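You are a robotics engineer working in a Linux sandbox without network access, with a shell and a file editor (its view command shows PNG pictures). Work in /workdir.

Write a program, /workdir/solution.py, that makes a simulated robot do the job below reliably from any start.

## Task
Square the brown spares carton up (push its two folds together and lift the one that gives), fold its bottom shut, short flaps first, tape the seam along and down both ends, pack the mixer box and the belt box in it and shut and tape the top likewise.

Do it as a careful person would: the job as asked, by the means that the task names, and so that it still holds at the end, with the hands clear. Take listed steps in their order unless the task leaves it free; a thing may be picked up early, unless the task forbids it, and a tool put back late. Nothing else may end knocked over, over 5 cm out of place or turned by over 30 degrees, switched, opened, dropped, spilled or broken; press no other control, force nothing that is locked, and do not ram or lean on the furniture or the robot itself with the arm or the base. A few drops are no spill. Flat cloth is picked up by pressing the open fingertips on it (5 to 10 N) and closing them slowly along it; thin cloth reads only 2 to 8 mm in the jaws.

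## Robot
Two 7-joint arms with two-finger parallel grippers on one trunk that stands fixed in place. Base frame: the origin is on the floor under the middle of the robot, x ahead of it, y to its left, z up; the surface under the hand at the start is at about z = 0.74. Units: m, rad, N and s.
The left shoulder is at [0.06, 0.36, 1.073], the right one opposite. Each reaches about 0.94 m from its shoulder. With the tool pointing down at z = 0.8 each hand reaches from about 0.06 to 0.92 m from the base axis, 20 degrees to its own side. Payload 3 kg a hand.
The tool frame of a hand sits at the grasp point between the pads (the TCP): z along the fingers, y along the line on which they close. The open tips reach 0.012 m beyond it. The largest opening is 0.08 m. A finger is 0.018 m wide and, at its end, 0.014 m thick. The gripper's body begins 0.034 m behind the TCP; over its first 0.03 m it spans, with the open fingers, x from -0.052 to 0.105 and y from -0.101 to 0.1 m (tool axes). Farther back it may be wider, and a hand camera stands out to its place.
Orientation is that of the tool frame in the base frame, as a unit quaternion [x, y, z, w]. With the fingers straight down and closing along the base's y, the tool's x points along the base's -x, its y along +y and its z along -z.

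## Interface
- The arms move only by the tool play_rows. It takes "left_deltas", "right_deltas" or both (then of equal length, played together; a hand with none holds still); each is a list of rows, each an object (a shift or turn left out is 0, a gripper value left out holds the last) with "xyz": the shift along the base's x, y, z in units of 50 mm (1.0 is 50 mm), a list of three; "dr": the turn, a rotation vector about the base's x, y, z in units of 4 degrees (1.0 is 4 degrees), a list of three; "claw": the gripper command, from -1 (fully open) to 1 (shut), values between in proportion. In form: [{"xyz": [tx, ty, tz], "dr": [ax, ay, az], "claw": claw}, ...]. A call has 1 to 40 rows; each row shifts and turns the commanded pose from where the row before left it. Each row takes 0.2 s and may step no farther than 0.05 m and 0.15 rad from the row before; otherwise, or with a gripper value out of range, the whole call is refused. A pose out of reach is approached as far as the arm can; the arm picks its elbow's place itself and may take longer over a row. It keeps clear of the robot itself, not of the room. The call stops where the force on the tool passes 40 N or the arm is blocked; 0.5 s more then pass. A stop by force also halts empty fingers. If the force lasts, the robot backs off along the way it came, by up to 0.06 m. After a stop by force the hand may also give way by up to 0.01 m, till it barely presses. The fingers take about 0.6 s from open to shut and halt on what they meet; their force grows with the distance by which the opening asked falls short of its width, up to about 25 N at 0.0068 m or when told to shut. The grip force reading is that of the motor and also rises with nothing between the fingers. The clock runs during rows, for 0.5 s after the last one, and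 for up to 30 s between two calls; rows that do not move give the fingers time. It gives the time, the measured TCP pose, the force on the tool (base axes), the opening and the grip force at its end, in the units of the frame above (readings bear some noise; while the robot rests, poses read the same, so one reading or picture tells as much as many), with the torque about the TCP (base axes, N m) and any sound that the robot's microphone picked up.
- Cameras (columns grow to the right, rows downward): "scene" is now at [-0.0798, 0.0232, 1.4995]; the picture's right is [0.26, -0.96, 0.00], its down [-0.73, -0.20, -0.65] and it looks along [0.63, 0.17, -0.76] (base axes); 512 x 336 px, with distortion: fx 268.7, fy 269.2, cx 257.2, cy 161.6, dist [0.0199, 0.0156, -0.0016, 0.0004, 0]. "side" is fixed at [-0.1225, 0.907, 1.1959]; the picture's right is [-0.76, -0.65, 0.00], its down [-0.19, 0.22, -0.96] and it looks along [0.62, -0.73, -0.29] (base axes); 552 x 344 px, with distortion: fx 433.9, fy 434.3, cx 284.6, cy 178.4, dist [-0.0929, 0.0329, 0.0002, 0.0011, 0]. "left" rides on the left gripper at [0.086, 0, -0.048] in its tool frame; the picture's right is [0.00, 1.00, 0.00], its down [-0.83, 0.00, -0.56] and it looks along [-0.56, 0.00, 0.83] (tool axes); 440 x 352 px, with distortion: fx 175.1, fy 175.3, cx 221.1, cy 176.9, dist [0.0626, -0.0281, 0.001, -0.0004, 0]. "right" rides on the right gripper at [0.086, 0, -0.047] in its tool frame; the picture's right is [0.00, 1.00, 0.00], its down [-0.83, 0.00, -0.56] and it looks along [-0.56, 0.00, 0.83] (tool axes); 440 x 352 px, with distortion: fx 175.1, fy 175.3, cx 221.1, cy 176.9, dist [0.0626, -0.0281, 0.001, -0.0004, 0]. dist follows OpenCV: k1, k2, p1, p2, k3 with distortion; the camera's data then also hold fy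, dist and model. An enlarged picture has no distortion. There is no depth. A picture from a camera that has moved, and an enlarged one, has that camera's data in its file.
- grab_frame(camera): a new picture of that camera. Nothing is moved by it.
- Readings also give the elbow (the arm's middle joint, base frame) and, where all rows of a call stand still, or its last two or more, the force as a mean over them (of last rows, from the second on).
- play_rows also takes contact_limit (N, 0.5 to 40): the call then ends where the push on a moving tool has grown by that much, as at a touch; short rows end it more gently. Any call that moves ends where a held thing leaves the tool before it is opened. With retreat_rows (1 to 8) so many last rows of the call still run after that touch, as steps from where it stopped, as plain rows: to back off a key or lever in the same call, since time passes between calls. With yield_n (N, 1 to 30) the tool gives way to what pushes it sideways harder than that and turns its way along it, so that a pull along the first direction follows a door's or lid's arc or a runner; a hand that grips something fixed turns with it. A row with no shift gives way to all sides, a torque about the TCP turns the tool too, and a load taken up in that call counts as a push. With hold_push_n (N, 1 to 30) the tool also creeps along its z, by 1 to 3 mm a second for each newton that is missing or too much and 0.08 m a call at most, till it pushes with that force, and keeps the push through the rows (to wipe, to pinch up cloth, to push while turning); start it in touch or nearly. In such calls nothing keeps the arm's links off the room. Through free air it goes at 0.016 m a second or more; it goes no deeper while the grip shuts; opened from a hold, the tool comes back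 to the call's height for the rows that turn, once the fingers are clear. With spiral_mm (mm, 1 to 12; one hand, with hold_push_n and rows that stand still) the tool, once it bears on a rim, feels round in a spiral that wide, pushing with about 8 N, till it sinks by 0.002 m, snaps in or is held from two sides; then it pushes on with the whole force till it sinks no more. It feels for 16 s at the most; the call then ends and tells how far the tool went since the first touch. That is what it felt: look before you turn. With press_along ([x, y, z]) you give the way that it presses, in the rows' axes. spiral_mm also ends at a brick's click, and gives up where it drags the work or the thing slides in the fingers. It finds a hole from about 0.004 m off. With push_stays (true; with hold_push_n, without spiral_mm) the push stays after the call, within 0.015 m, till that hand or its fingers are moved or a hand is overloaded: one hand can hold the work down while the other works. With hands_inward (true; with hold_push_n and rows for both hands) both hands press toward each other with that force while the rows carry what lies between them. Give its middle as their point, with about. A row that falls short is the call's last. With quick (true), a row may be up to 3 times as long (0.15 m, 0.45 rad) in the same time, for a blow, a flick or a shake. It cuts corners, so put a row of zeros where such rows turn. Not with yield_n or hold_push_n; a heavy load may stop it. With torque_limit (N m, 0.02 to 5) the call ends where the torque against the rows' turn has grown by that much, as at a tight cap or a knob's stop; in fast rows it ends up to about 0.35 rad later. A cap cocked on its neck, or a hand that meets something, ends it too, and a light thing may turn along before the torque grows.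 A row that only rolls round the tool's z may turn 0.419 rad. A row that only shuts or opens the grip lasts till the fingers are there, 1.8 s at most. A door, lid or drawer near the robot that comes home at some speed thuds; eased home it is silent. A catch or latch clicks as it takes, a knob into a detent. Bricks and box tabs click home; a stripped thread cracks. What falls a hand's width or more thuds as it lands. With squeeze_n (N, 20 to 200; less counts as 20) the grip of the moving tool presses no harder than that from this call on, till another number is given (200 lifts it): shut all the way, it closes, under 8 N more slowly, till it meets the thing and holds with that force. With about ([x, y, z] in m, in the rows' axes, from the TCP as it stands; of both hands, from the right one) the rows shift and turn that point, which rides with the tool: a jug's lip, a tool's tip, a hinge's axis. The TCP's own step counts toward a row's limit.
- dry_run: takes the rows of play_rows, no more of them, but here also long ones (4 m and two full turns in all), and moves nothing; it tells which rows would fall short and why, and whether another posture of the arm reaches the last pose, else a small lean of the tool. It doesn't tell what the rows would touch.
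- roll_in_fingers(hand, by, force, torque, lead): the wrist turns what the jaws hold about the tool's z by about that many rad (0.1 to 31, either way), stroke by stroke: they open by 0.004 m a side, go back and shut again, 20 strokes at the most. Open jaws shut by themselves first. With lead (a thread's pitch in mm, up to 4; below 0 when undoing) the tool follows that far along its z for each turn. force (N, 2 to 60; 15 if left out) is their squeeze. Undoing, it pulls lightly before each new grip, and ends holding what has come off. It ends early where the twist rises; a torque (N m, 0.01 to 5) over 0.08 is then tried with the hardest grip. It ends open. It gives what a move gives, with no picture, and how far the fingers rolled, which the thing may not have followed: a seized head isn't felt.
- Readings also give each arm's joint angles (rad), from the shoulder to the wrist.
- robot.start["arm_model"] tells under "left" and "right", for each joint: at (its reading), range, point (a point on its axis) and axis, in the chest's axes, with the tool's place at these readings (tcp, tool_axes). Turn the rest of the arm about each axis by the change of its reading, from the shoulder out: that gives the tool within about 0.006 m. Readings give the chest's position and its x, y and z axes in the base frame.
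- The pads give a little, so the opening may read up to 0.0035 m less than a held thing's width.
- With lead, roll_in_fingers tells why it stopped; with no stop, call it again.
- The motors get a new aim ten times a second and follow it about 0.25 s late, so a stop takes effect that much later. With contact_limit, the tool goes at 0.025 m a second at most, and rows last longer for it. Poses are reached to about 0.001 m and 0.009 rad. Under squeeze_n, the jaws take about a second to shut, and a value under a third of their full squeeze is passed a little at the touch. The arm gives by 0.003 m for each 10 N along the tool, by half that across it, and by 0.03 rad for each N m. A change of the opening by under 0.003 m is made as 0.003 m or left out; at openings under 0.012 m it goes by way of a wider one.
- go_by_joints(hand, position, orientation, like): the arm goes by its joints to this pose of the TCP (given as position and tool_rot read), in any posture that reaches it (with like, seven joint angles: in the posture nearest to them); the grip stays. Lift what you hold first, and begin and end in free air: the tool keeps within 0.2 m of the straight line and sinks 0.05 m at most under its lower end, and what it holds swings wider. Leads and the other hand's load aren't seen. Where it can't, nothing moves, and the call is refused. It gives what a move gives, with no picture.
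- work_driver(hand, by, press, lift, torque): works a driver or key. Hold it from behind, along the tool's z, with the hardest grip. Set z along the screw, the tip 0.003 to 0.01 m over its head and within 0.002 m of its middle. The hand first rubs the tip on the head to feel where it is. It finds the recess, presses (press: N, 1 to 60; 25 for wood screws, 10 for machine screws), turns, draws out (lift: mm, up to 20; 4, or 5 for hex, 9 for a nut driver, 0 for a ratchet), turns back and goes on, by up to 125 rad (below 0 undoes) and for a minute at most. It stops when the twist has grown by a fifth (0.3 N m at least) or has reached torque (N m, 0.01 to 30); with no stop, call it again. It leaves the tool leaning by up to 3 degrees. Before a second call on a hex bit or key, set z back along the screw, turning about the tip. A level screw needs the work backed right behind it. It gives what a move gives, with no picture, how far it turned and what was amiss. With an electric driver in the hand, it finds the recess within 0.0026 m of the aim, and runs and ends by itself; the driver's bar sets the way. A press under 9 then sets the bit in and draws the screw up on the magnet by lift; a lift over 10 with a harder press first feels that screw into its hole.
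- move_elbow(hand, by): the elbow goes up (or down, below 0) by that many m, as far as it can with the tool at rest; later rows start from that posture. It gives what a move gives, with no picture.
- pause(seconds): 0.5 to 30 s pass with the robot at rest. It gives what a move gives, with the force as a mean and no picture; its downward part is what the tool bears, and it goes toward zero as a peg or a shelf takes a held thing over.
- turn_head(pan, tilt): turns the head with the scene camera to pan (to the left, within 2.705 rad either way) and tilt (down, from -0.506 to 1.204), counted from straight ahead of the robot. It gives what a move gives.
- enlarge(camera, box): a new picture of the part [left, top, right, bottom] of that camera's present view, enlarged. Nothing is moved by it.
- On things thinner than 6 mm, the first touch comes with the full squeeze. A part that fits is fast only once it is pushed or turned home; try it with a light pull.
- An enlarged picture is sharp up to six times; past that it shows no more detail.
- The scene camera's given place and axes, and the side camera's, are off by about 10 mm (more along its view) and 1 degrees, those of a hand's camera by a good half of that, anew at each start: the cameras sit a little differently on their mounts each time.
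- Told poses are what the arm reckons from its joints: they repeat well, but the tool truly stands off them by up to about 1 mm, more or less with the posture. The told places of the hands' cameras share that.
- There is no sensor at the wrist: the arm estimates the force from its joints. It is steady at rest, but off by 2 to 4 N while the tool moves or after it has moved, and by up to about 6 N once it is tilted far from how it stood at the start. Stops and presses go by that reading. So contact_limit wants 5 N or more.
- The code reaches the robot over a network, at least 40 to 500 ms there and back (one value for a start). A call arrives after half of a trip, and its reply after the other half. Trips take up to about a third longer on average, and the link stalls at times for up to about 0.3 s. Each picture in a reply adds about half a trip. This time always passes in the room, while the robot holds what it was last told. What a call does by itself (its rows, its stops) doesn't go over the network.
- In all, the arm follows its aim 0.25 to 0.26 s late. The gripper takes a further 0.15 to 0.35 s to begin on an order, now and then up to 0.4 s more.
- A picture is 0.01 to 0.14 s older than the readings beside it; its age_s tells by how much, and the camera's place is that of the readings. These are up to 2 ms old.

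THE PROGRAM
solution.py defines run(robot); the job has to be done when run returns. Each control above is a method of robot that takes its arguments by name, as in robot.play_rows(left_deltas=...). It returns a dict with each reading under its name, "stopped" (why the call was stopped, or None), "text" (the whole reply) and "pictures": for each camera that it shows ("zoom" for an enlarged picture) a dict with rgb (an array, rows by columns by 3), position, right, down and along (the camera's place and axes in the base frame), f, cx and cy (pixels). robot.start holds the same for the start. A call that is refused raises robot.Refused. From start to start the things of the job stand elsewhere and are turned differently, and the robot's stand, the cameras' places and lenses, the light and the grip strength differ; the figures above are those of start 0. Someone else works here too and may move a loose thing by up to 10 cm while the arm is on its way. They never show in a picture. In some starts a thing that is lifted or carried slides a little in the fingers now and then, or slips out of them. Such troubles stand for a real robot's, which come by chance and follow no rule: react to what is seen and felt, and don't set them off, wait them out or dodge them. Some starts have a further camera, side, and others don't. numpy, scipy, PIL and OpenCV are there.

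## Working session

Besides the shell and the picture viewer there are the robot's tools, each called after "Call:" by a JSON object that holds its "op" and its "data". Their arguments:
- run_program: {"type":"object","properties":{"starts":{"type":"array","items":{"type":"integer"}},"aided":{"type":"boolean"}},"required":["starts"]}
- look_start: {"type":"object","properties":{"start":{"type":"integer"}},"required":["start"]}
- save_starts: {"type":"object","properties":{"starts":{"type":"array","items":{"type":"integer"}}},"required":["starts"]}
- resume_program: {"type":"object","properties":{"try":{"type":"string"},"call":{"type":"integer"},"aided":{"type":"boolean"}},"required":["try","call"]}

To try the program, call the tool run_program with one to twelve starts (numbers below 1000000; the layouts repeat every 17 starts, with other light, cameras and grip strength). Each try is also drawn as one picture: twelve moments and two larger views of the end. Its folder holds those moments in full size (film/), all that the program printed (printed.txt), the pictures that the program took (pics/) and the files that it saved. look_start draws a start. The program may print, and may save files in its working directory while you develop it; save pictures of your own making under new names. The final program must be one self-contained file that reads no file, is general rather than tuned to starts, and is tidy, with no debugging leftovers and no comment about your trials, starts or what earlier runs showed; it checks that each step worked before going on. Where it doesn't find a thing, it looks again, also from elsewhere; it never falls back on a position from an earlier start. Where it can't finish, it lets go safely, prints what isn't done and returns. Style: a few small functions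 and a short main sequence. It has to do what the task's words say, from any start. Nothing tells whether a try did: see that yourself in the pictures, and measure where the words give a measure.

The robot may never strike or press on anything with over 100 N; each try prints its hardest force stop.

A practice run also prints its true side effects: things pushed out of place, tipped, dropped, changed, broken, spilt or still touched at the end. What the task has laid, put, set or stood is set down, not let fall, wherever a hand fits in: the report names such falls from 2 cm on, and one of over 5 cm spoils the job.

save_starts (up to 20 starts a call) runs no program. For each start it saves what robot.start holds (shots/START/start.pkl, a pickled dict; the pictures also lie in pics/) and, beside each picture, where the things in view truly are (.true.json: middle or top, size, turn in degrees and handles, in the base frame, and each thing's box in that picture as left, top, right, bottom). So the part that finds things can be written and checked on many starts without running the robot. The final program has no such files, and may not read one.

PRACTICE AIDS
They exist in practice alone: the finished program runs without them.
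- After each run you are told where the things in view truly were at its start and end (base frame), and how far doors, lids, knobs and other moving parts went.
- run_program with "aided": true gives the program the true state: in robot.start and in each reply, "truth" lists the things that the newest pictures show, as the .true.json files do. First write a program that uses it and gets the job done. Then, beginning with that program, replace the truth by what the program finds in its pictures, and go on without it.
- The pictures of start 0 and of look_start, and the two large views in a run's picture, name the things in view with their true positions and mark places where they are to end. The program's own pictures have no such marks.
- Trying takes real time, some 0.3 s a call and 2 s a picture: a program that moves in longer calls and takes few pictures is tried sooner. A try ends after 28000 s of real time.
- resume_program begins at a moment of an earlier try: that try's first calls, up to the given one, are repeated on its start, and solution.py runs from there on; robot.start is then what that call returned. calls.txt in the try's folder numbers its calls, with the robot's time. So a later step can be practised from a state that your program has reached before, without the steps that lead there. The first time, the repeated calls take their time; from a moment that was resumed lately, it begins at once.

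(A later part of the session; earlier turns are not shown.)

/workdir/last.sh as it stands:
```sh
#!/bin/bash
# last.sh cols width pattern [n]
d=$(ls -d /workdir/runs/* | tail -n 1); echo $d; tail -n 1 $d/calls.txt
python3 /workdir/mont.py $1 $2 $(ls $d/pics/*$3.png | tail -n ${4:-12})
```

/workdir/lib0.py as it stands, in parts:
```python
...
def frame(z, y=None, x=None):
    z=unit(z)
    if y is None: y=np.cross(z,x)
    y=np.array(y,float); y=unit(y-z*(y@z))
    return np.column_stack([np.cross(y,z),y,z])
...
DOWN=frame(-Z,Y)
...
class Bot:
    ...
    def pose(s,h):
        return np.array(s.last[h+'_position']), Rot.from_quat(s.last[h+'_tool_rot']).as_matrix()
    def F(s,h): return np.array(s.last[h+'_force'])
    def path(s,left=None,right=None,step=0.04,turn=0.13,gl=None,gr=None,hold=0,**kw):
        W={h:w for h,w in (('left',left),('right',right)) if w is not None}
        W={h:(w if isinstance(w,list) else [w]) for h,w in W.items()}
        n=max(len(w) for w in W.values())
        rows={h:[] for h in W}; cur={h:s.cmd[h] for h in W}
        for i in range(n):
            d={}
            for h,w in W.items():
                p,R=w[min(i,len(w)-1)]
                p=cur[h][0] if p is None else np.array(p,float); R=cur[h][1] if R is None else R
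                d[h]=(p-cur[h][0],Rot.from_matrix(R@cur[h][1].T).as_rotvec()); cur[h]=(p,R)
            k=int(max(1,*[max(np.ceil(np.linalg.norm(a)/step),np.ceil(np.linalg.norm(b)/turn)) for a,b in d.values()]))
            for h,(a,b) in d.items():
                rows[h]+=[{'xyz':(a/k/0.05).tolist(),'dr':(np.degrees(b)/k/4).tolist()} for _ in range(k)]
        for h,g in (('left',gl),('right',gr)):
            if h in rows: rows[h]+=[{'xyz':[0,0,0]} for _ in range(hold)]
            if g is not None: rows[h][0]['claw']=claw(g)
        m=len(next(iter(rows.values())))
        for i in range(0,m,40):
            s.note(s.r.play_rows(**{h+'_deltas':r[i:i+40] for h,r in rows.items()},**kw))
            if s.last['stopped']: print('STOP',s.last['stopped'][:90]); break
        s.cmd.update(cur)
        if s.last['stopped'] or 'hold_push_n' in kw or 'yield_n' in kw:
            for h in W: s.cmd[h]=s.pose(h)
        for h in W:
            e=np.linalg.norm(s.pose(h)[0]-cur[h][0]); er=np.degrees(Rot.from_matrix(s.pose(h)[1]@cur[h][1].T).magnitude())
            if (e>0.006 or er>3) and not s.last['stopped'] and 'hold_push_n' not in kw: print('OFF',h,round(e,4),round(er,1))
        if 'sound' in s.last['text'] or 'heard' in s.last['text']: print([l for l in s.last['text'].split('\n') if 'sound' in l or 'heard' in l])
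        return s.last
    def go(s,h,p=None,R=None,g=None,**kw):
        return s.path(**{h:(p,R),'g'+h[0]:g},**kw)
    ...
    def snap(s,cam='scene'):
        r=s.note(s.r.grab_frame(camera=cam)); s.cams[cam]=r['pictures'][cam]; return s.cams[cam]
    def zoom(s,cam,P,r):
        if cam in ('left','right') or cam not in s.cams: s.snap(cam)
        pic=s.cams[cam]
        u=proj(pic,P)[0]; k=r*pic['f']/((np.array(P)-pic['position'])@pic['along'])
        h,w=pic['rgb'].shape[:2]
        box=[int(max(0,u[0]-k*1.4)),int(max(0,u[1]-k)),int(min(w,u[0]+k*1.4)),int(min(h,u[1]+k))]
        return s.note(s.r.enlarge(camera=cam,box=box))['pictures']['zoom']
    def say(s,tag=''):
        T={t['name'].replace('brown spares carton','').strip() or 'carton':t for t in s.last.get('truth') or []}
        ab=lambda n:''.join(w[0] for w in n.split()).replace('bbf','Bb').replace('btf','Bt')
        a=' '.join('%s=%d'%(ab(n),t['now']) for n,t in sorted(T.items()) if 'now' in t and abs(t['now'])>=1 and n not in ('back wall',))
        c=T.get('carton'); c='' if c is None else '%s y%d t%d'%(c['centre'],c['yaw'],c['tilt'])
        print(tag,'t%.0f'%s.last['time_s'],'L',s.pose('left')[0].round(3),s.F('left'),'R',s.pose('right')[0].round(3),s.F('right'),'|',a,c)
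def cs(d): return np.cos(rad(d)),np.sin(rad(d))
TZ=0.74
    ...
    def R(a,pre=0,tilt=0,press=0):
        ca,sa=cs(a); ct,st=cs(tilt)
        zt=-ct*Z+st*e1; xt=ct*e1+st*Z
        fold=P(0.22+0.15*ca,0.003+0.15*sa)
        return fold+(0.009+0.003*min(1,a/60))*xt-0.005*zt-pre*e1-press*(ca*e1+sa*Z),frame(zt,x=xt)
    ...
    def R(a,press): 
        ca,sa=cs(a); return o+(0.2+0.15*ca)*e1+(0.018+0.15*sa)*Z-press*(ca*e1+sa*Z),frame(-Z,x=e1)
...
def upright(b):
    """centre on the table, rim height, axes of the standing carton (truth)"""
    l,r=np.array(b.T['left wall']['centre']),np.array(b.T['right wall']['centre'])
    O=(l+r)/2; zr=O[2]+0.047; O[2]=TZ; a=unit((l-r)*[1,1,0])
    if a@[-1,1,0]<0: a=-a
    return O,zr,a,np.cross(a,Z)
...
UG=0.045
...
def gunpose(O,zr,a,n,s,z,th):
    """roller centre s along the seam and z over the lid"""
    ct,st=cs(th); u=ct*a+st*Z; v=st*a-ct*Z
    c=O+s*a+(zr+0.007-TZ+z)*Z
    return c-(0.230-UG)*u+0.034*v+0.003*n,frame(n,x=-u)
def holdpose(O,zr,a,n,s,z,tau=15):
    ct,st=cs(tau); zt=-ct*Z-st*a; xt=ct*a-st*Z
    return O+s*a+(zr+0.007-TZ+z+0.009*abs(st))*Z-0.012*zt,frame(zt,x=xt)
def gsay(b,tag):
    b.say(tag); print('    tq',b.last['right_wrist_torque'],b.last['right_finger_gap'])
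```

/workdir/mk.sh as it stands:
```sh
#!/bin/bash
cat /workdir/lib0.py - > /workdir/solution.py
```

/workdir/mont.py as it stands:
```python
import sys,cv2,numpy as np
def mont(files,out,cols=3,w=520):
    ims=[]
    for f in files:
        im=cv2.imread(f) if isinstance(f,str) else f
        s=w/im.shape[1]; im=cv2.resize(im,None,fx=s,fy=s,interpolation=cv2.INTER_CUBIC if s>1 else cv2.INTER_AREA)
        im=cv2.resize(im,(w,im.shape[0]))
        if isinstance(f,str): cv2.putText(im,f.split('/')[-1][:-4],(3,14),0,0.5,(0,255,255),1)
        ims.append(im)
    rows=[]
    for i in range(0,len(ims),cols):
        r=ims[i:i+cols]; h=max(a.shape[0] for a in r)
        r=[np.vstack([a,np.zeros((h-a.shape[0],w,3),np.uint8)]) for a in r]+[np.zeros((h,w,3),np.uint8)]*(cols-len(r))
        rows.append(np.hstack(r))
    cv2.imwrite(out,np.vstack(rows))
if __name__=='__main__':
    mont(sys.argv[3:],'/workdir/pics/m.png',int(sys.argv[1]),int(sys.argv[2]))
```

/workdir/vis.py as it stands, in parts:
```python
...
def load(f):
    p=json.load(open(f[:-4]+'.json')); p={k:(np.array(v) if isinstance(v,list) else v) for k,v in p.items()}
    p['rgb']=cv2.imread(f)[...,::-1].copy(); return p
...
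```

View /workdir/pics/m.png

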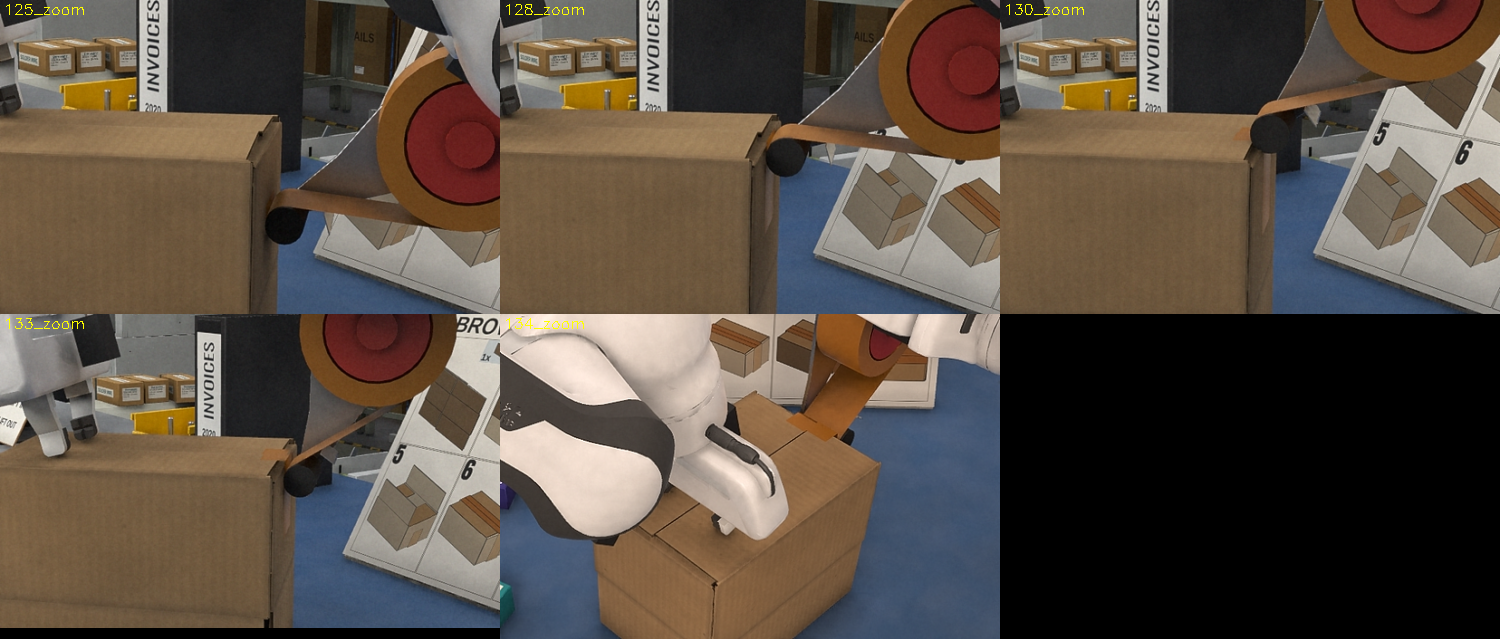

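```bash
cd /workdir; head -n 10 runs/021_start1/printed.txt | cut -c1-120; sed -i 's/return c-(0.230-UG)\*u+0.034\*v+0.003\*n/return c-(0.235-UG)*u+0.0325*v+0.002*n/' lib0.py
python3 - <<'E'
s=open('/workdir/lib0.py').read()
s=s.replace("""    b.say(tag); print('    tq',b.last['right_wrist_torque'],b.last['right_finger_gap'])""","""    p,R=b.pose('right'); c=p-(0.235-UG)*R[:,0]-0.0325*R[:,1]; O,zr,a,n=b.U; F=b.F('right'); T=b.T
    print(tag,'roller %.1f %.1f'%((c-O)@a*1e3,(c[2]-zr-0.007)*1e3),'F %.1f %.1f %.1f'%(F@a,F@n,F[2]),'tq %.2f'%(np.array(b.last['right_wrist_torque'])@n),b.last['right_finger_gap'],'LF',b.F('left'),'flaps',[T[k]['now'] for k in T if 'flap' in k and ('front' in k or 'back' in k) and T[k]['now']>10],((upright(b)[0]-O)@np.array([a,n]).T*1e3).round(1),b.last.get('heard')); b.last['heard']=None""")
s=s.replace("""        if 'sound' in s.last['text'] or 'heard' in s.last['text']: print([l for l in s.last['text'].split('\\n') if 'sound' in l or 'heard' in l])\n""","""        if s.last.get('heard') and s.last['heard']!='rip': print('HEARD',s.last['heard']); s.last['heard']=None\n""")
open('/workdir/lib0.py','w').write(s)
E
./mk.sh <<'E'
def run(robot):
    b=Bot(robot); b.snap('side')
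    b.U=U=O,zr,a,n=upright(b)
    b.path(left=[holdpose(*U,0.07,0.12),holdpose(*U,0.07,0.05)],gl=0.06)
    b.path(left=[holdpose(*U,0.07,-0.006)],step=0.008,hold=3); gsay(b,'hold')
    G=lambda s,z,th:gunpose(*U,s,z,th)
    b.path(right=[G(-0.15,-0.045,-55),G(-0.132,-0.045,-55)],hold=3); gsay(b,'near')
    for s in (-0.126,-0.123,-0.120):
        b.path(right=G(s,-0.045,-55),step=0.003,hold=3); gsay(b,s)
    b.path(right=G(-0.120,0.004,-55),step=0.004,hold=3); gsay(b,'up')
    b.path(right=[G(-0.120,0.012,-55),G(-0.113,0.016,-58),G(-0.105,0.014,-62),G(-0.1,0.011,-65)],step=0.004,turn=0.04,hold=3); gsay(b,'corner')
    b.zoom('side',O-0.11*a+0.17*Z,0.07)
    b.path(right=[G(-0.03,0.010,-70)],step=0.005,hold=3); gsay(b,'top')
    b.zoom('side',O-0.08*a+0.17*Z,0.1)
    b.path(left=[holdpose(*U,0.07,0.06),holdpose(*U,0.2,0.12)],step=0.02,hold=3); gsay(b,'left away')
    b.zoom('scene',O+0.17*Z,0.15)
    b.path(right=[G(0.03,0.010,-90)],step=0.005,hold=3); gsay(b,'top')
    b.path(right=[G(0.09,0.010,-110)],step=0.005,hold=3); gsay(b,'top')
    b.zoom('scene',O+0.17*Z,0.15)
E
```

```text
hold t262 L [ 0.525 -0.008  0.934] [-0.9  1.  12.1] R [ 0.813 -0.282  1.056] [ 4.8  0.4 -2.9] | Bb=87 fbf=87 lbf=89 lw=8
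    tq [-0.29, 0.02, 0.39] 0.0218
near t264 L [ 0.525 -0.008  0.934] [-0.4  0.8 11.5] R [ 0.771 -0.241  1.007] [ 4.5  0.2 -3.2] | Bb=88 fbf=87 lbf=89 lw=8
    tq [0.06, -0.41, 0.31] 0.0218
-0.126 t266 L [ 0.525 -0.008  0.934] [-0.7  1.3 11.7] R [ 0.768 -0.238  1.007] [ 7.  -1.9 -3. ] | Bb=88 fbf=87 lbf=89 lw
    tq [-0.17, -0.49, 0.24] 0.0218
['heard: rip']
-0.122 t268 L [ 0.525 -0.008  0.934] [-1.5  1.7 12. ] R [ 0.766 -0.236  1.007] [ 8.5 -3.3 -2.7] | Bb=88 fbf=87 lbf=89 lw
    tq [-0.7, -0.63, 0.2] 0.0218
-0.118 t270 L [ 0.525 -0.008  0.934] [-2.1  2.7 12. ] R [ 0.764 -0.235  1.008] [ 9.3 -4.7 -2.5] | Bb=88 fbf=87 lbf=89 lw
```

Call:
{"op": "resume_program", "data": {"try": "020_start1", "call": 82, "aided": true}}

```text
start 1: the program ran to its end; ended at 301 s after 17 calls; force stops 0; side effects: sc gun is still touched; picture: runs/022_start1/film.png
truly, at the start (base frame, m): brown spares carton middle [0.585, -0.035, 0.742], turned -90.0 degrees; mixer box middle [0.559, 0.243, 0.759], turned 63.0 degrees; brown spares carton inside top [0.54, -0.035, 0.818], turned -90.0 degrees; belt box middle [0.736, 0.246, 0.757], turned 80.0 degrees; brown spares carton back wall middle [0.585, -0.185, 0.751], turned to 178.0 degrees (shut 90.0, open 0.0); brown spares carton back top flap middle [0.674, -0.185, 0.751], turned to 0.0 degrees (shut 90.0, open 0.0); brown spares carton right wall middle [0.585, -0.22, 0.744], turned to 2.0 degrees (shut 90.0, open 0.0); brown spares carton right top flap middle [0.67, -0.22, 0.744], turned to -0.0 degrees (shut 90.0, open 0.0); brown spares carton back bottom flap middle [0.496, -0.185, 0.751], turned to 0.0 degrees (shut 90.0, open 0.0); brown spares carton front top flap middle [0.674, -0.035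, 0.742], turned to 0.0 degrees (shut 90.0, open 0.0); brown spares carton left wall middle [0.585, 0.0, 0.748], turned to 2.0 degrees (shut 90.0, open 0.0); brown spares carton right bottom flap middle [0.5, -0.22, 0.744], turned to -0.0 degrees (shut 90.0, open 0.0); brown spares carton left top flap middle [0.67, 0.0, 0.748], turned to 0.0 degrees (shut 90.0, open 0.0); brown spares carton front bottom flap middle [0.496, -0.035, 0.742], turned to 0.0 degrees (shut 90.0, open 0.0); brown spares carton left bottom flap middle [0.5, 0.0, 0.748], turned to 0.0 degrees (shut 90.0, open 0.0); red tape gun middle [0.619, -0.436, 0.769], turned 10.0 degrees
truly, at the end (base frame, m): brown spares carton middle [0.524, -0.113, 0.866], turned -44.0 degrees; mixer box middle [0.559, 0.243, 0.759], turned 63.0 degrees; belt box middle [0.736, 0.246, 0.757], turned 80.0 degrees; red tape gun middle [0.542, -0.023, 1.081], turned -41.0 degrees; brown spares carton left bottom flap middle [0.524, -0.008, 0.913], turned to 89.7 degrees (shut 90.0, open 0.0); brown spares carton left wall middle [0.497, 0.019, 0.866], turned to 89.1 degrees (shut 90.0, open 0.0); brown spares carton front bottom flap middle [0.55, -0.085, 0.918], turned to 89.2 degrees (shut 90.0, open 0.0); brown spares carton back bottom flap middle [0.605, -0.031, 0.918], turned to 89.2 degrees (shut 90.0, open 0.0); brown spares carton right bottom flap middle [0.631, -0.109, 0.913], turned to 89.7 degrees (shut 90.0, open 0.0); brown spares carton back wall middle [0.632, -0.003, 0.866], turned to 90.9 degrees (shut 90.0, open 0.0); brown spares carton left top flap middle [0.497, 0.019, 0.781], turned to -0.0 degrees (shut 90.0, open 0.0); brown spares carton right wall middle [0.659, -0.135, 0.866], turned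 to 89.1 degrees (shut 90.0, open 0.0); brown spares carton front top flap middle [0.524, -0.113, 0.778], turned to 0.7 degrees (shut 90.0, open 0.0); brown spares carton back top flap middle [0.631, -0.004, 0.778], turned to 0.7 degrees (shut 90.0, open 0.0); brown spares carton right top flap middle [0.658, -0.136, 0.782], turned to 0.0 degrees (shut 90.0, open 0.0)
truly, parts that move: brown spares carton back wall turns from 90 (shut) to 0 (open) degrees: 178 at the start, 90.9 to 178 on the way, 90.9 at the end; brown spares carton back top flap turns from 90 (shut) to 0 (open) degrees: 0 at the start, 0 to 0.7 on the way, 0.7 at the end; brown spares carton right wall turns from 90 (shut) to 0 (open) degrees: 2 at the start, 2 to 89.1 on the way, 89.1 at the end; brown spares carton right top flap turns from 90 (shut) to 0 (open) degrees: -0 at the start, -0 to -0 on the way, 0 at the end; brown spares carton back bottom flap turns from 90 (shut) to 0 (open) degrees: 0 at the start, 0 to 90.3 on the way, 89.2 at the end; brown spares carton front top flap turns from 90 (shut) to 0 (open) degrees: 0 at the start, 0 to 1.2 on the way, 0.7 at the end; brown spares carton left wall turns from 90 (shut) to 0 (open) degrees: 2 at the start, 2 to 89.1 on the way, 89.1 at the end; brown spares carton right bottom flap turns from 90 (shut) to 0 (open) degrees: -0 at the start, -0 to 90 on the way, 89.7 at the end
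hold roller -167.0 24.5 F -3.2 3.3 -2.7 tq -0.01 0.0218 LF [ 2.   0.5 12.7] flaps [90.0, 89.6] [-0.4  0.3] None
near roller -131.8 -44.7 F -3.0 3.5 -3.3 tq -0.24 0.0218 LF [ 2.   0.3 12.5] flaps [90.0, 89.7] [-0.4  0.3] None
-0.126 roller -127.1 -45.9 F -4.6 3.6 -3.1 tq -0.31 0.0218 LF [ 1.8  0.7 12.6] flaps [90.0, 89.7] [-0.4  0.3] None
-0.123 roller -126.6 -46.6 F -7.8 2.9 -3.1 tq -0.67 0.0218 LF [ 0.8  1.6 12.9] flaps [90.0, 89.7] [0. 0.] rip
-0.12 roller -125.8 -47.0 F -9.3 2.0 -3.3 tq -0.83 0.0218 LF [ 0.   2.5 13.4] flaps [90.0, 89.8] [0.3 0.4] None
HEARD rip, rip
up roller -119.7 4.1 F -3.1 3.3 -3.9 tq -0.26 0.0218 LF [-0.3  2.1 11.4] flaps [90.3, 90.3] [-0.4  0.3] None
corner roller -99.8 11.1 F -3.2 3.6 -5.0 tq -0.08 0.0218 LF [-0.3  2.1 11.5] flaps [90.3, 90.3] [-0.4  0.3] None
top roller -29.5 11.0 F -3.7 3.3 -3.1 tq -0.28 0.0218 LF [-0.3  2.  11.4] flaps [90.3, 90.3] [-0.4  0.3] None
HEARD snap, rip
left away roller -29.9 11.1 F -3.0 4.3 -3.2 tq -0.16 0.0218 LF [0.1 0.6 0.8] flaps [89.2, 89.2] [-0.4  0.3] None
HEARD rip, rip, rip
top roller 31.9 11.8 F -3.2 2.9 -3.5 tq 0.03 0.0218 LF [0.  0.7 1. ] flaps [89.2, 89.2] [-0.4  0.3] None
OFF right 0.0482 8.0
HEARD rip, rip
top roller 68.5 11.0 F -3.4 1.1 5.4 tq -0.11 0.0218 LF [0.1 0.1 1. ] flaps [89.2, 89.2] [-0.   0.7] None
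```

```bash
cd /workdir; ./last.sh 2 600 zoom
```

```text
/workdir/runs/022_start1
99 300.6 s enlarge
```

View /workdir/pics/m.png

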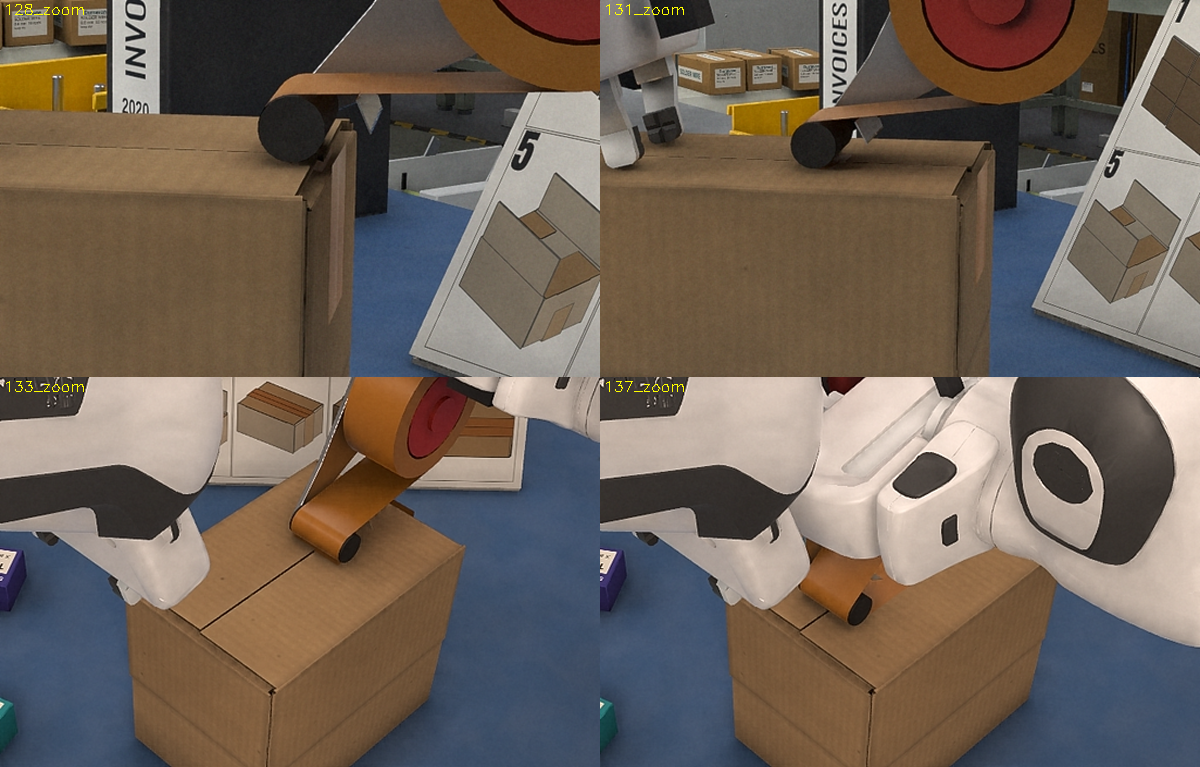

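```bash
cd /workdir; sed -i 's/0\.0325/0.0345/g' lib0.py
cat >> lib0.py <<'E'
def sidehold(O,zr,a,n,s,z,tau=35):
    ct,st=cs(tau); zt=-ct*Z-st*n; xt=ct*n-st*Z
    return O+s*a+0.052*n+(zr+0.007-TZ+z+0.009*abs(st))*Z-0.012*zt,frame(zt,x=xt)
E
./mk.sh <<'E'
def run(robot):
    b=Bot(robot); b.snap('side')
    b.U=U=O,zr,a,n=upright(b)
    b.path(left=[holdpose(*U,0.07,0.12),holdpose(*U,0.07,0.05)],gl=0.06)
    b.path(left=[holdpose(*U,0.07,-0.006)],step=0.008,hold=3); gsay(b,'hold')
    G=lambda s,z,th:gunpose(*U,s,z,th); r=0.008; E=0.113
    b.path(right=[G(-0.15,-0.045,-60),G(-0.132,-0.045,-60)],hold=3); gsay(b,'near')
    b.path(right=G(-E-r,-0.045,-60),step=0.003,hold=3); gsay(b,'press')
    b.path(right=G(-E-r,-0.003,-70),step=0.004,hold=3); gsay(b,'up')
    b.path(right=[G(-E+0.002-(r+0.002)*cs(q)[0],-0.002+(r+0.002)*cs(q)[1],-70-q/9) for q in (15,30,45,60,75,90)],step=0.004,hold=3); gsay(b,'corner')
    b.path(right=[G(-0.07,r,-80)],step=0.005,hold=3); gsay(b,'top')
    b.path(left=[holdpose(*U,0.07,0.06),sidehold(*U,0,0.06),sidehold(*U,0,0.01)],step=0.02)
    b.path(left=sidehold(*U,0,-0.006),step=0.004,hold=3); gsay(b,'left moved')
    b.zoom('side',O-0.08*a+0.17*Z,0.1)
    b.path(right=[G(0.0,r,-100)],step=0.005,hold=3); gsay(b,'top')
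    b.path(right=[G(E-0.002,r,-135)],step=0.005,hold=3); gsay(b,'top')
    b.path(right=[G(E-0.002+(r+0.002)*cs(q)[1],-0.002+(r+0.002)*cs(q)[0],-135-q/9) for q in (15,30,45,60,75,90)],step=0.004,hold=3); gsay(b,'corner')
    b.path(right=[G(E+r,-0.045,-145)],step=0.004,hold=3); gsay(b,'down')
    b.zoom('side',O+0.08*a+0.17*Z,0.1); b.zoom('scene',O+0.15*Z,0.15)
    for th in (-135,-128,-121,-114,-107):
        b.path(right=[G(E+r+max(0,-13*cs(th+180)[0]+25.5*cs(th+180)[1]-12)/1e3,-0.045,th)],turn=0.03,hold=3); gsay(b,th)
    b.zoom('side',O+0.08*a+0.17*Z,0.1)
    b.path(right=[G(E+0.05,-0.045,-107)],step=0.005,hold=3); gsay(b,'off')
    b.zoom('scene',O+0.15*Z,0.15)
    b.path(right=[G(E+0.05,0.1,-107),G(-0.2,0.1,-90)],hold=3); gsay(b,'off')
    b.zoom('scene',O+0.15*Z,0.15)
E
```

```text
(no output)
```

Call:
{"op": "resume_program", "data": {"try": "020_start1", "call": 82, "aided": true}}

```text
start 1: the program ran to its end; ended at 330 s after 28 calls; force stops 0; side effects: sc carton back bottom is still touched; sc gun is still touched; picture: runs/023_start1/film.png
truly, at the start (base frame, m): brown spares carton middle [0.585, -0.035, 0.742], turned -90.0 degrees; mixer box middle [0.559, 0.243, 0.759], turned 63.0 degrees; brown spares carton inside top [0.54, -0.035, 0.818], turned -90.0 degrees; belt box middle [0.736, 0.246, 0.757], turned 80.0 degrees; brown spares carton back wall middle [0.585, -0.185, 0.751], turned to 178.0 degrees (shut 90.0, open 0.0); brown spares carton back top flap middle [0.674, -0.185, 0.751], turned to 0.0 degrees (shut 90.0, open 0.0); brown spares carton right wall middle [0.585, -0.22, 0.744], turned to 2.0 degrees (shut 90.0, open 0.0); brown spares carton right top flap middle [0.67, -0.22, 0.744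], turned to -0.0 degrees (shut 90.0, open 0.0); brown spares carton back bottom flap middle [0.496, -0.185, 0.751], turned to 0.0 degrees (shut 90.0, open 0.0); brown spares carton front top flap middle [0.674, -0.035, 0.742], turned to 0.0 degrees (shut 90.0, open 0.0); brown spares carton left wall middle [0.585, 0.0, 0.748], turned to 2.0 degrees (shut 90.0, open 0.0); brown spares carton right bottom flap middle [0.5, -0.22, 0.744], turned to -0.0 degrees (shut 90.0, open 0.0); brown spares carton left top flap middle [0.67, 0.0, 0.748], turned to 0.0 degrees (shut 90.0, open 0.0); brown spares carton front bottom flap middle [0.496, -0.035, 0.742], turned to 0.0 degrees (shut 90.0, open 0.0); brown spares carton left bottom flap middle [0.5, 0.0, 0.748], turned to 0.0 degrees (shut 90.0, open 0.0); red tape gun middle [0.619, -0.436, 0.769], turned 10.0 degrees
truly, at the end (base frame, m): brown spares carton middle [0.524, -0.113, 0.866], turned -44.0 degrees; mixer box middle [0.559, 0.243, 0.759], turned 63.0 degrees; brown spares carton inside top [0.577, -0.058, 0.911], turned -44.0 degrees; belt box middle [0.736, 0.246, 0.757], turned 80.0 degrees; brown spares carton back bottom flap middle [0.605, -0.031, 0.917], turned to 90.3 degrees (shut 90.0, open 0.0); red tape gun middle [0.86, -0.33, 1.219], turned 136.0 degrees; brown spares carton back wall middle [0.632, -0.004, 0.866], turned to 91.0 degrees (shut 90.0, open 0.0); brown spares carton left bottom flap middle [0.524, -0.008, 0.913], turned to 90.1 degrees (shut 90.0, open 0.0); brown spares carton right bottom flap middle [0.631, -0.109, 0.913], turned to 90.0 degrees (shut 90.0, open 0.0); brown spares carton front bottom flap middle [0.55, -0.086, 0.917], turned to 90.3 degrees (shut 90.0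, open 0.0); brown spares carton left wall middle [0.497, 0.019, 0.866], turned to 89.0 degrees (shut 90.0, open 0.0); brown spares carton right wall middle [0.659, -0.136, 0.866], turned to 89.0 degrees (shut 90.0, open 0.0); brown spares carton back top flap middle [0.632, -0.004, 0.778], turned to 0.5 degrees (shut 90.0, open 0.0); brown spares carton left top flap middle [0.497, 0.019, 0.782], turned to -0.0 degrees (shut 90.0, open 0.0); brown spares carton right top flap middle [0.658, -0.136, 0.782], turned to 0.0 degrees (shut 90.0, open 0.0); brown spares carton front top flap middle [0.524, -0.113, 0.778], turned to 0.9 degrees (shut 90.0, open 0.0)
truly, parts that move: brown spares carton back wall turns from 90 (shut) to 0 (open) degrees: 178 at the start, 90.9 to 178 on the way, 91 at the end; brown spares carton back top flap turns from 90 (shut) to 0 (open) degrees: 0 at the start, 0 to 0.6 on the way, 0.5 at the end; brown spares carton right wall turns from 90 (shut) to 0 (open) degrees: 2 at the start, 2 to 89.1 on the way, 89 at the end; brown spares carton right top flap turns from 90 (shut) to 0 (open) degrees: -0 at the start, -0 to -0 on the way, 0 at the end; brown spares carton back bottom flap turns from 90 (shut) to 0 (open) degrees: 0 at the start, 0 to 90.4 on the way, 90.3 at the end; brown spares carton front top flap turns from 90 (shut) to 0 (open) degrees: 0 at the start, 0 to 1.3 on the way, 0.9 at the end; brown spares carton left wall turns from 90 (shut) to 0 (open) degrees: 2 at the start, 2 to 89.1 on the way, 89 at the end; brown spares carton right bottom flap turns from 90 (shut) to 0 (open) degrees: -0 at the start, -0 to 91.1 on the way, 90 at the end
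hold roller -165.6 25.9 F -3.2 3.3 -2.7 tq -0.01 0.0218 LF [ 2.   0.5 12.7] flaps [90.0, 89.6] [-0.4  0.3] None
near roller -130.9 -43.7 F -2.7 2.6 -4.1 tq -0.16 0.0218 LF [ 0.6  0.  12.7] flaps [90.2, 89.9] [-0.4  0.3] None
press roller -124.5 -46.6 F -7.2 3.3 -3.4 tq -0.72 0.0218 LF [-0.8  1.2 13.2] flaps [90.2, 89.9] [0. 0.] rip
HEARD rip, rip
up roller -124.3 -4.0 F -7.4 2.5 -3.9 tq -0.70 0.0218 LF [-0.9  2.3 12.9] flaps [90.3, 90.1] [0. 0.] None
corner roller -109.5 9.6 F -6.5 2.1 1.9 tq -0.12 0.0218 LF [ 0.4  1.4 12.3] flaps [90.3, 90.1] [-0.4  0.3] rip
top roller -66.7 9.7 F -4.9 3.2 3.9 tq 0.25 0.0218 LF [ 0.4  1.3 12.1] flaps [90.3, 90.3] [0. 0.] rip
left moved roller -65.9 9.8 F -2.3 4.5 2.0 tq 0.27 0.0218 LF [-1.3  2.4  9.5] flaps [90.3, 90.3] [-0.4  0.3] None
HEARD rip, rip, rip, rip
top roller 1.5 9.3 F -5.1 2.6 5.2 tq -0.05 0.0218 LF [-1.3  2.2  9.2] flaps [90.3, 90.3] [-0.4  0.3] None
OFF right 0.132 18.5
top roller 37.4 6.9 F -3.1 5.1 18.7 tq -1.18 0.0223 LF [-1.5  1.2  8.8] flaps [90.3, 90.3] [0. 0.] rip
OFF right 0.1651 26.1
corner roller 38.9 6.0 F 0.7 3.6 24.3 tq -1.03 0.0225 LF [-0.7  0.5  8. ] flaps [90.4, 90.3] [0. 0.] None
OFF right 0.1705 24.6
HEARD rip, rip
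down roller 30.8 -27.4 F 0.5 1.6 18.7 tq -2.05 0.0293 LF [-0.7  1.3  9.2] flaps [90.4, 90.3] [0. 0.] None
OFF right 0.171 25.3
-135 roller 38.1 -18.1 F -2.0 4.7 12.4 tq -1.61 0.0295 LF [-1.4  1.5  9.5] flaps [90.4, 90.3] [0. 0.] None
OFF right 0.1708 26.2
-128 roller 44.4 -9.4 F -2.5 3.2 9.9 tq -1.18 0.0297 LF [-1.4  1.6  9.6] flaps [90.4, 90.3] [0. 0.] None
OFF right 0.1707 28.5
HEARD rip, rip
-121 roller 56.6 0.3 F -4.8 3.2 8.4 tq 0.04 0.0218 LF [-1.4  1.6  9.7] flaps [90.4, 90.3] [0. 0.] None
OFF right 0.1689 28.1
-114 roller 59.4 7.2 F -1.9 3.4 -3.7 tq -0.09 0.0218 LF [-1.7  1.9 10. ] flaps [90.4, 90.3] [-0.4  0.3] None
OFF right 0.1691 27.8
-107 roller 60.0 18.0 F -2.0 2.6 -4.1 tq -0.06 0.0218 LF [-1.8  1.9 10.1] flaps [90.3, 90.3] [-0.4  0.3] None
OFF right 0.1695 28.4
off roller 95.1 19.2 F -2.9 2.8 -3.5 tq -0.14 0.0218 LF [-1.6  1.6 10.1] flaps [90.3, 90.3] [-0.4  0.3] None
OFF right 0.1695 28.0
HEARD snap
off roller -277.0 189.1 F -3.2 3.0 -3.3 tq -0.15 0.0218 LF [-1.9  1.7 10.2] flaps [90.3, 90.3] [-0.4  0.3] None
```

```bash
cd /workdir; ./last.sh 3 520 zoom
```

```text
/workdir/runs/023_start1
110 329.3 s enlarge
```

View /workdir/pics/m.png

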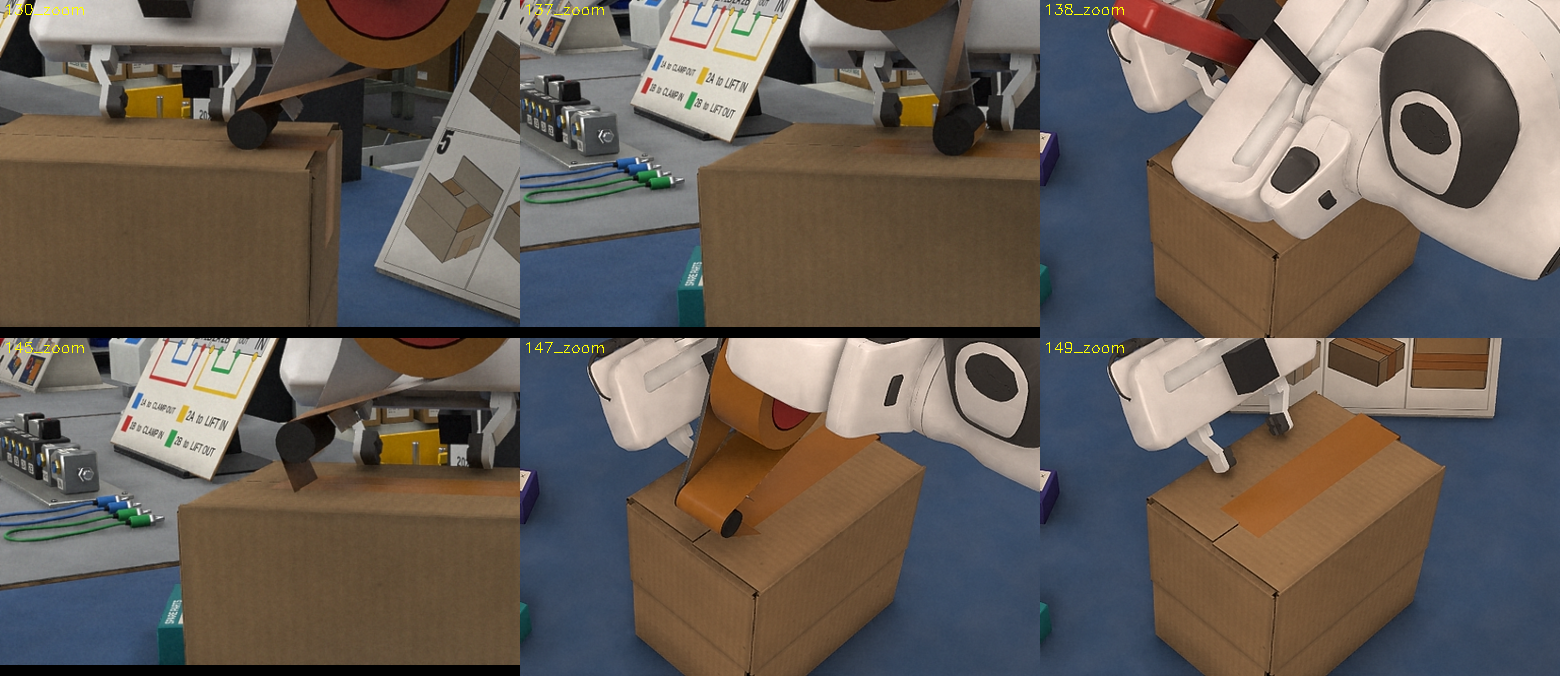

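```bash
cd /workdir; python3 - <<'E'
import pickle,numpy as np
s=pickle.load(open('shots/1/start.pkl','rb'))
for h in ('left','right'):
    m=s['arm_model'][h]; print(h,[k for k in m])
    for k,v in m.items():
        if isinstance(v,list) and isinstance(v[0],dict):
            for j in v: print('  ',j)
        else: print(k,v)
for i in range(17):
    s=pickle.load(open('shots/%d/start.pkl'%i,'rb')); print(i,s['chest position'],s['chest axes'][0],s['head pan, tilt'],s['left_position'],s['right_position'])
E
cat runs/023_start1/calls.txt | tail -n 30 | head -n 14
```

```text
left ['at', 'range', 'point', 'axis', 'slides', 'tcp', 'tool_axes']
at [0.0754, -0.24941, 0.10018, 2.52113, 0.03142, 0.87092, 0.14923]
range [[-2.86234, 2.86234], [-1.72788, 1.72788], [-2.86234, 2.86234], [0.10472, 3.03687], [-2.86234, 2.86234], [-0.57596, 3.12414], [-3.64774, 2.07694]]
point [[0.06, 0.36, 0.0], [0.06, 0.36, 0.0], [-0.0178, 0.3659, 0.3062], [0.0609, 0.3517, 0.3265], [0.403, 0.2967, 0.1415], [0.403, 0.2967, 0.1415], [0.4898, 0.2834, 0.0344]]
axis [[0.0, 0.0, -1.0], [0.0753, 0.9972, 0.0], [0.2461, -0.0186, -0.9691], [0.1716, 0.9849, 0.0247], [-0.7549, 0.1153, 0.6456], [0.1516, 0.9884, 0.0006], [0.0018, -0.0009, 1.0]]
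slides [False, False, False, False, False, False, False]
tcp [0.4896, 0.2835, -0.0656]
tool_axes [[-1.0, 0.0029, 0.0018], [0.0029, 1.0, 0.0009], [-0.0018, 0.0009, -1.0]]
right ['at', 'range', 'point', 'axis', 'slides', 'tcp', 'tool_axes']
at [0.31154, 0.16616, 0.07226, 1.92527, -0.01344, 1.05034, 0.39113]
range [[-2.86234, 2.86234], [-1.72788, 1.72788], [-2.86234, 2.86234], [0.10472, 3.03687], [-2.86234, 2.86234], [-0.57596, 3.12414], [-3.64774, 2.07694]]
point [[0.06, -0.36, 0.0], [0.06, -0.36, 0.0], [0.1097, -0.344, 0.3117], [0.1851, -0.3135, 0.298], [0.5318, -0.1724, 0.1788], [0.5318, -0.1724, 0.1788], [0.6132, -0.1389, 0.0718]]
axis [[0.0, 0.0, 1.0], [-0.3065, 0.9519, 0.0], [0.1574, 0.0507, 0.9862], [-0.3734, 0.9276, 0.0119], [0.8028, 0.3295, -0.497], [-0.3796, 0.9251, 0.0002], [0.0003, 0.0004, -1.0]]
slides [False, False, False, False, False, False, False]
tcp [0.6132, -0.1389, -0.0282]
tool_axes [[-1.0, 0.0017, -0.0003], [0.0017, 1.0, 0.0004], [0.0003, 0.0004, -1.0]]
0 [-0.0001, -0.0001, 1.0732] [1.0, -0.0004, 0.0] [0.269, 0.862] [0.5066, 0.283, 1.0593] [0.5197, -0.1277, 0.9888]
1 [0.0001, -0.0, 1.0731] [1.0, -0.0004, 0.0] [0.033, 0.815] [0.4898, 0.2833, 1.0075] [0.6131, -0.1392, 1.0448]
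2 [-0.0, 0.0001, 1.0729] [1.0, -0.0004, 0.0] [0.096, 0.848] [0.4933, 0.2836, 1.0436] [0.4987, -0.1274, 1.024]
3 [0.0001, 0.0, 1.0731] [1.0, -0.0004, 0.0] [-0.099, 0.867] [0.6234, 0.2144, 0.9953] [0.602, -0.3186, 1.0048]
4 [-0.0, -0.0001, 1.073] [1.0, 0.0, 0.0] [-0.11, 0.864] [0.5469, 0.2077, 1.0799] [0.5831, -0.2854, 1.0037]
5 [-0.0, 0.0001, 1.073] [1.0, -0.0004, 0.0] [0.0, 0.831] [0.52, 0.1866, 0.9938] [0.5898, -0.2153, 1.0225]
6 [0.0, -0.0001, 1.0729] [1.0, -0.0004, 0.0] [-0.04, 0.869] [0.5851, 0.1976, 1.059] [0.461, -0.2937, 1.0387]
7 [0.0, -0.0001, 1.0731] [1.0, -0.0004, 0.0] [0.01, 0.923] [0.543, 0.1851, 0.9975] [0.4616, -0.225, 1.0361]
8 [0.0001, -0.0, 1.0729] [1.0, 0.0, 0.0] [0.194, 0.812] [0.5671, 0.325, 1.0317] [0.5629, -0.0858, 0.9864]
9 [0.0003, -0.0001, 1.0729] [1.0, 0.0, 0.0] [-0.098, 0.918] [0.6058, 0.2927, 1.0375] [0.5178, -0.2355, 1.0133]
10 [0.0, -0.0, 1.0728] [1.0, -0.0004, 0.0] [0.038, 0.845] [0.6724, 0.1604, 0.9892] [0.5737, -0.3047, 0.9931]
11 [0.0001, -0.0, 1.073] [1.0, 0.0, 0.0] [-0.066, 0.99] [0.5713, 0.2058, 0.984] [0.5381, -0.2581, 1.0726]
12 [0.0001, 0.0001, 1.073] [1.0, -0.0004, 0.0] [-0.045, 0.939] [0.5819, 0.1959, 0.9871] [0.5311, -0.3623, 0.9974]
13 [0.0001, -0.0, 1.0729] [1.0, -0.0004, 0.0] [-0.143, 0.794] [0.5367, 0.1371, 1.082] [0.4827, -0.3072, 1.0246]
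14 [-0.0, 0.0001, 1.073] [1.0, 0.0, 0.0] [-0.077, 0.967] [0.5187, 0.1683, 1.0287] [0.5577, -0.2913, 1.0645]
15 [-0.0002, -0.0, 1.073] [1.0, -0.0004, 0.0] [-0.056, 0.845] [0.5428, 0.2543, 0.9819] [0.5358, -0.2649, 1.0132]
16 [-0.0001, -0.0, 1.0731] [1.0, -0.0004, 0.0] [0.026, 0.97] [0.626, 0.2429, 0.9755] [0.5873, -0.2783, 1.0464]
81 255.2 s grab_frame
82 255.8 s grab_frame
83 256.4 s grab_frame
84 259.4 s play_rows
85 262.4 s play_rows
86 264.6 s play_rows
87 266.9 s play_rows
88 271.9 s play_rows
89 276.8 s play_rows
90 280.1 s play_rows
91 285.0 s play_rows
92 287.4 s play_rows
93 287.8 s enlarge
94 295.1 s play_rows
```

```bash
cd /workdir; cat >> lib0.py <<'E'
def dry(b,**W):
    rows={}
    for h,w in W.items():
        p0,R0=b.cmd[h]; rows[h+'_deltas']=[]
        for p,R in w:
            rows[h+'_deltas'].append({'xyz':((p-p0)/0.05).tolist(),'dr':(np.degrees(Rot.from_matrix(R@R0.T).as_rotvec())/4).tolist()}); p0,R0=p,R
    return b.r.dry_run(**rows)
E
./mk.sh <<'E'
def run(robot):
    b=Bot(robot)
    b.path(left=([0.35,0.55,1.1],DOWN))
    for sig in (45,25,0,65):
        n=np.array([*cs(sig),0]); a=np.cross(Z,n); U=(np.array([0.58,-0.06,TZ]),0.913,a,n)
        G=lambda s,z,th:gunpose(*U,s,z,th)
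        r=dry(b,right=[G(-0.15,0,-60),G(-0.125,-0.045,-60),G(-0.11,0.01,-80),G(0,0.01,-100),G(0.05,0.01,-115),G(0.11,0.01,-135),G(0.125,-0.045,-145),G(0.125,-0.045,-110)])
        print(sig,r['text'][:700])
    print(r.keys())
E
```

```text
(no output)
```

Call:
{"op": "resume_program", "data": {"try": "020_start1", "call": 82}}

```text
start 1: the program ran to its end; ended at 261 s after 5 calls; force stops 0; side effects: sc gun is still touched; picture: runs/024_start1/film.png
truly, at the start (base frame, m): brown spares carton middle [0.585, -0.035, 0.742], turned -90.0 degrees; mixer box middle [0.559, 0.243, 0.759], turned 63.0 degrees; brown spares carton inside top [0.54, -0.035, 0.818], turned -90.0 degrees; belt box middle [0.736, 0.246, 0.757], turned 80.0 degrees; brown spares carton back wall middle [0.585, -0.185, 0.751], turned to 178.0 degrees (shut 90.0, open 0.0); brown spares carton back top flap middle [0.674, -0.185, 0.751], turned to 0.0 degrees (shut 90.0, open 0.0); brown spares carton right wall middle [0.585, -0.22, 0.744], turned to 2.0 degrees (shut 90.0, open 0.0); brown spares carton right top flap middle [0.67, -0.22, 0.744], turned to -0.0 degrees (shut 90.0, open 0.0); brown spares carton back bottom flap middle [0.496, -0.185, 0.751], turned to 0.0 degrees (shut 90.0, open 0.0); brown spares carton front top flap middle [0.674, -0.035, 0.742], turned to 0.0 degrees (shut 90.0, open 0.0); brown spares carton left wall middle [0.585, 0.0, 0.748], turned to 2.0 degrees (shut 90.0, open 0.0); brown spares carton right bottom flap middle [0.5, -0.22, 0.744], turned to -0.0 degrees (shut 90.0, open 0.0); brown spares carton left top flap middle [0.67, 0.0, 0.748], turned to 0.0 degrees (shut 90.0, open 0.0); brown spares carton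 front bottom flap middle [0.496, -0.035, 0.742], turned to 0.0 degrees (shut 90.0, open 0.0); brown spares carton left bottom flap middle [0.5, 0.0, 0.748], turned to 0.0 degrees (shut 90.0, open 0.0); red tape gun middle [0.619, -0.436, 0.769], turned 10.0 degrees
truly, at the end (base frame, m): brown spares carton middle [0.524, -0.114, 0.866], turned -44.0 degrees; mixer box middle [0.559, 0.243, 0.759], turned 63.0 degrees; belt box middle [0.736, 0.246, 0.757], turned 80.0 degrees; red tape gun middle [0.796, -0.267, 1.01], turned 136.0 degrees; brown spares carton right wall middle [0.658, -0.136, 0.866], turned to 89.1 degrees (shut 90.0, open 0.0); brown spares carton right bottom flap middle [0.631, -0.109, 0.914], turned to 88.3 degrees (shut 90.0, open 0.0); leaflet middle [0.999, -0.11, 0.873], turned -90.0 degrees; brown spares carton back bottom flap middle [0.611, -0.025, 0.942], turned to 50.3 degrees (shut 90.0, open 0.0); brown spares carton right top flap middle [0.658, -0.136, 0.782], turned to 0.0 degrees (shut 90.0, open 0.0); brown spares carton front bottom flap middle [0.544, -0.092, 0.941], turned to 50.9 degrees (shut 90.0, open 0.0); brown spares carton back wall middle [0.631, -0.004, 0.866], turned to 90.9 degrees (shut 90.0, open 0.0); brown spares carton left bottom flap middle [0.524, -0.008, 0.914], turned to 89.5 degrees (shut 90.0, open 0.0); brown spares carton back top flap middle [0.631, -0.004, 0.778], turned to 0.2 degrees (shut 90.0, open 0.0); brown spares carton front top flap middle [0.524, -0.113, 0.778], turned to 1.2 degrees (shut 90.0, open 0.0)
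truly, parts that move: brown spares carton back wall turns from 90 (shut) to 0 (open) degrees: 178 at the start, 90.9 to 178 on the way, 90.9 at the end; brown spares carton back top flap turns from 90 (shut) to 0 (open) degrees: 0 at the start, 0 to 0.2 on the way, 0.2 at the end; brown spares carton right wall turns from 90 (shut) to 0 (open) degrees: 2 at the start, 2 to 89.1 on the way, 89.1 at the end; brown spares carton right top flap turns from 90 (shut) to 0 (open) degrees: -0 at the start, -0 to -0 on the way, 0 at the end; brown spares carton back bottom flap turns from 90 (shut) to 0 (open) degrees: 0 at the start, 0 to 50.3 on the way, 50.3 at the end; brown spares carton front top flap turns from 90 (shut) to 0 (open) degrees: 0 at the start, 0 to 1.2 on the way, 1.2 at the end; brown spares carton left wall turns from 90 (shut) to 0 (open) degrees: 2 at the start, 2 to 89.1 on the way, 89.1 at the end; brown spares carton right bottom flap turns from 90 (shut) to 0 (open) degrees: -0 at the start, -0 to 88.3 on the way, 88.3 at the end
45 right hand would fall short: row 5, 6, 7, 8 (row 5: joint 5 at its end (1 is at the shoulder); short by 0.032 m and 0.087 rad; no clear posture reaches the last pose from here; it does with the tool turned by [-0.07, 0.07, 0.244] rad about the base axes)
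25 right hand would fall short: row 4, 5, 6, 7, 8 (row 4: joint 5 at its end (1 is at the shoulder); short by 0.135 m and 0.262 rad; another posture of the arm reaches the last pose)
0 right hand would fall short: row 1, 2, 3, 4, 5, 6, 7, 8 (row 1: joint 5 at its end (1 is at the shoulder); short by 0.068 m and 0.244 rad; another posture of the arm reaches the last pose)
65 every row is in reach
dict_keys(['stopped', 'text', 'every row is in reach', 'pictures'])
```

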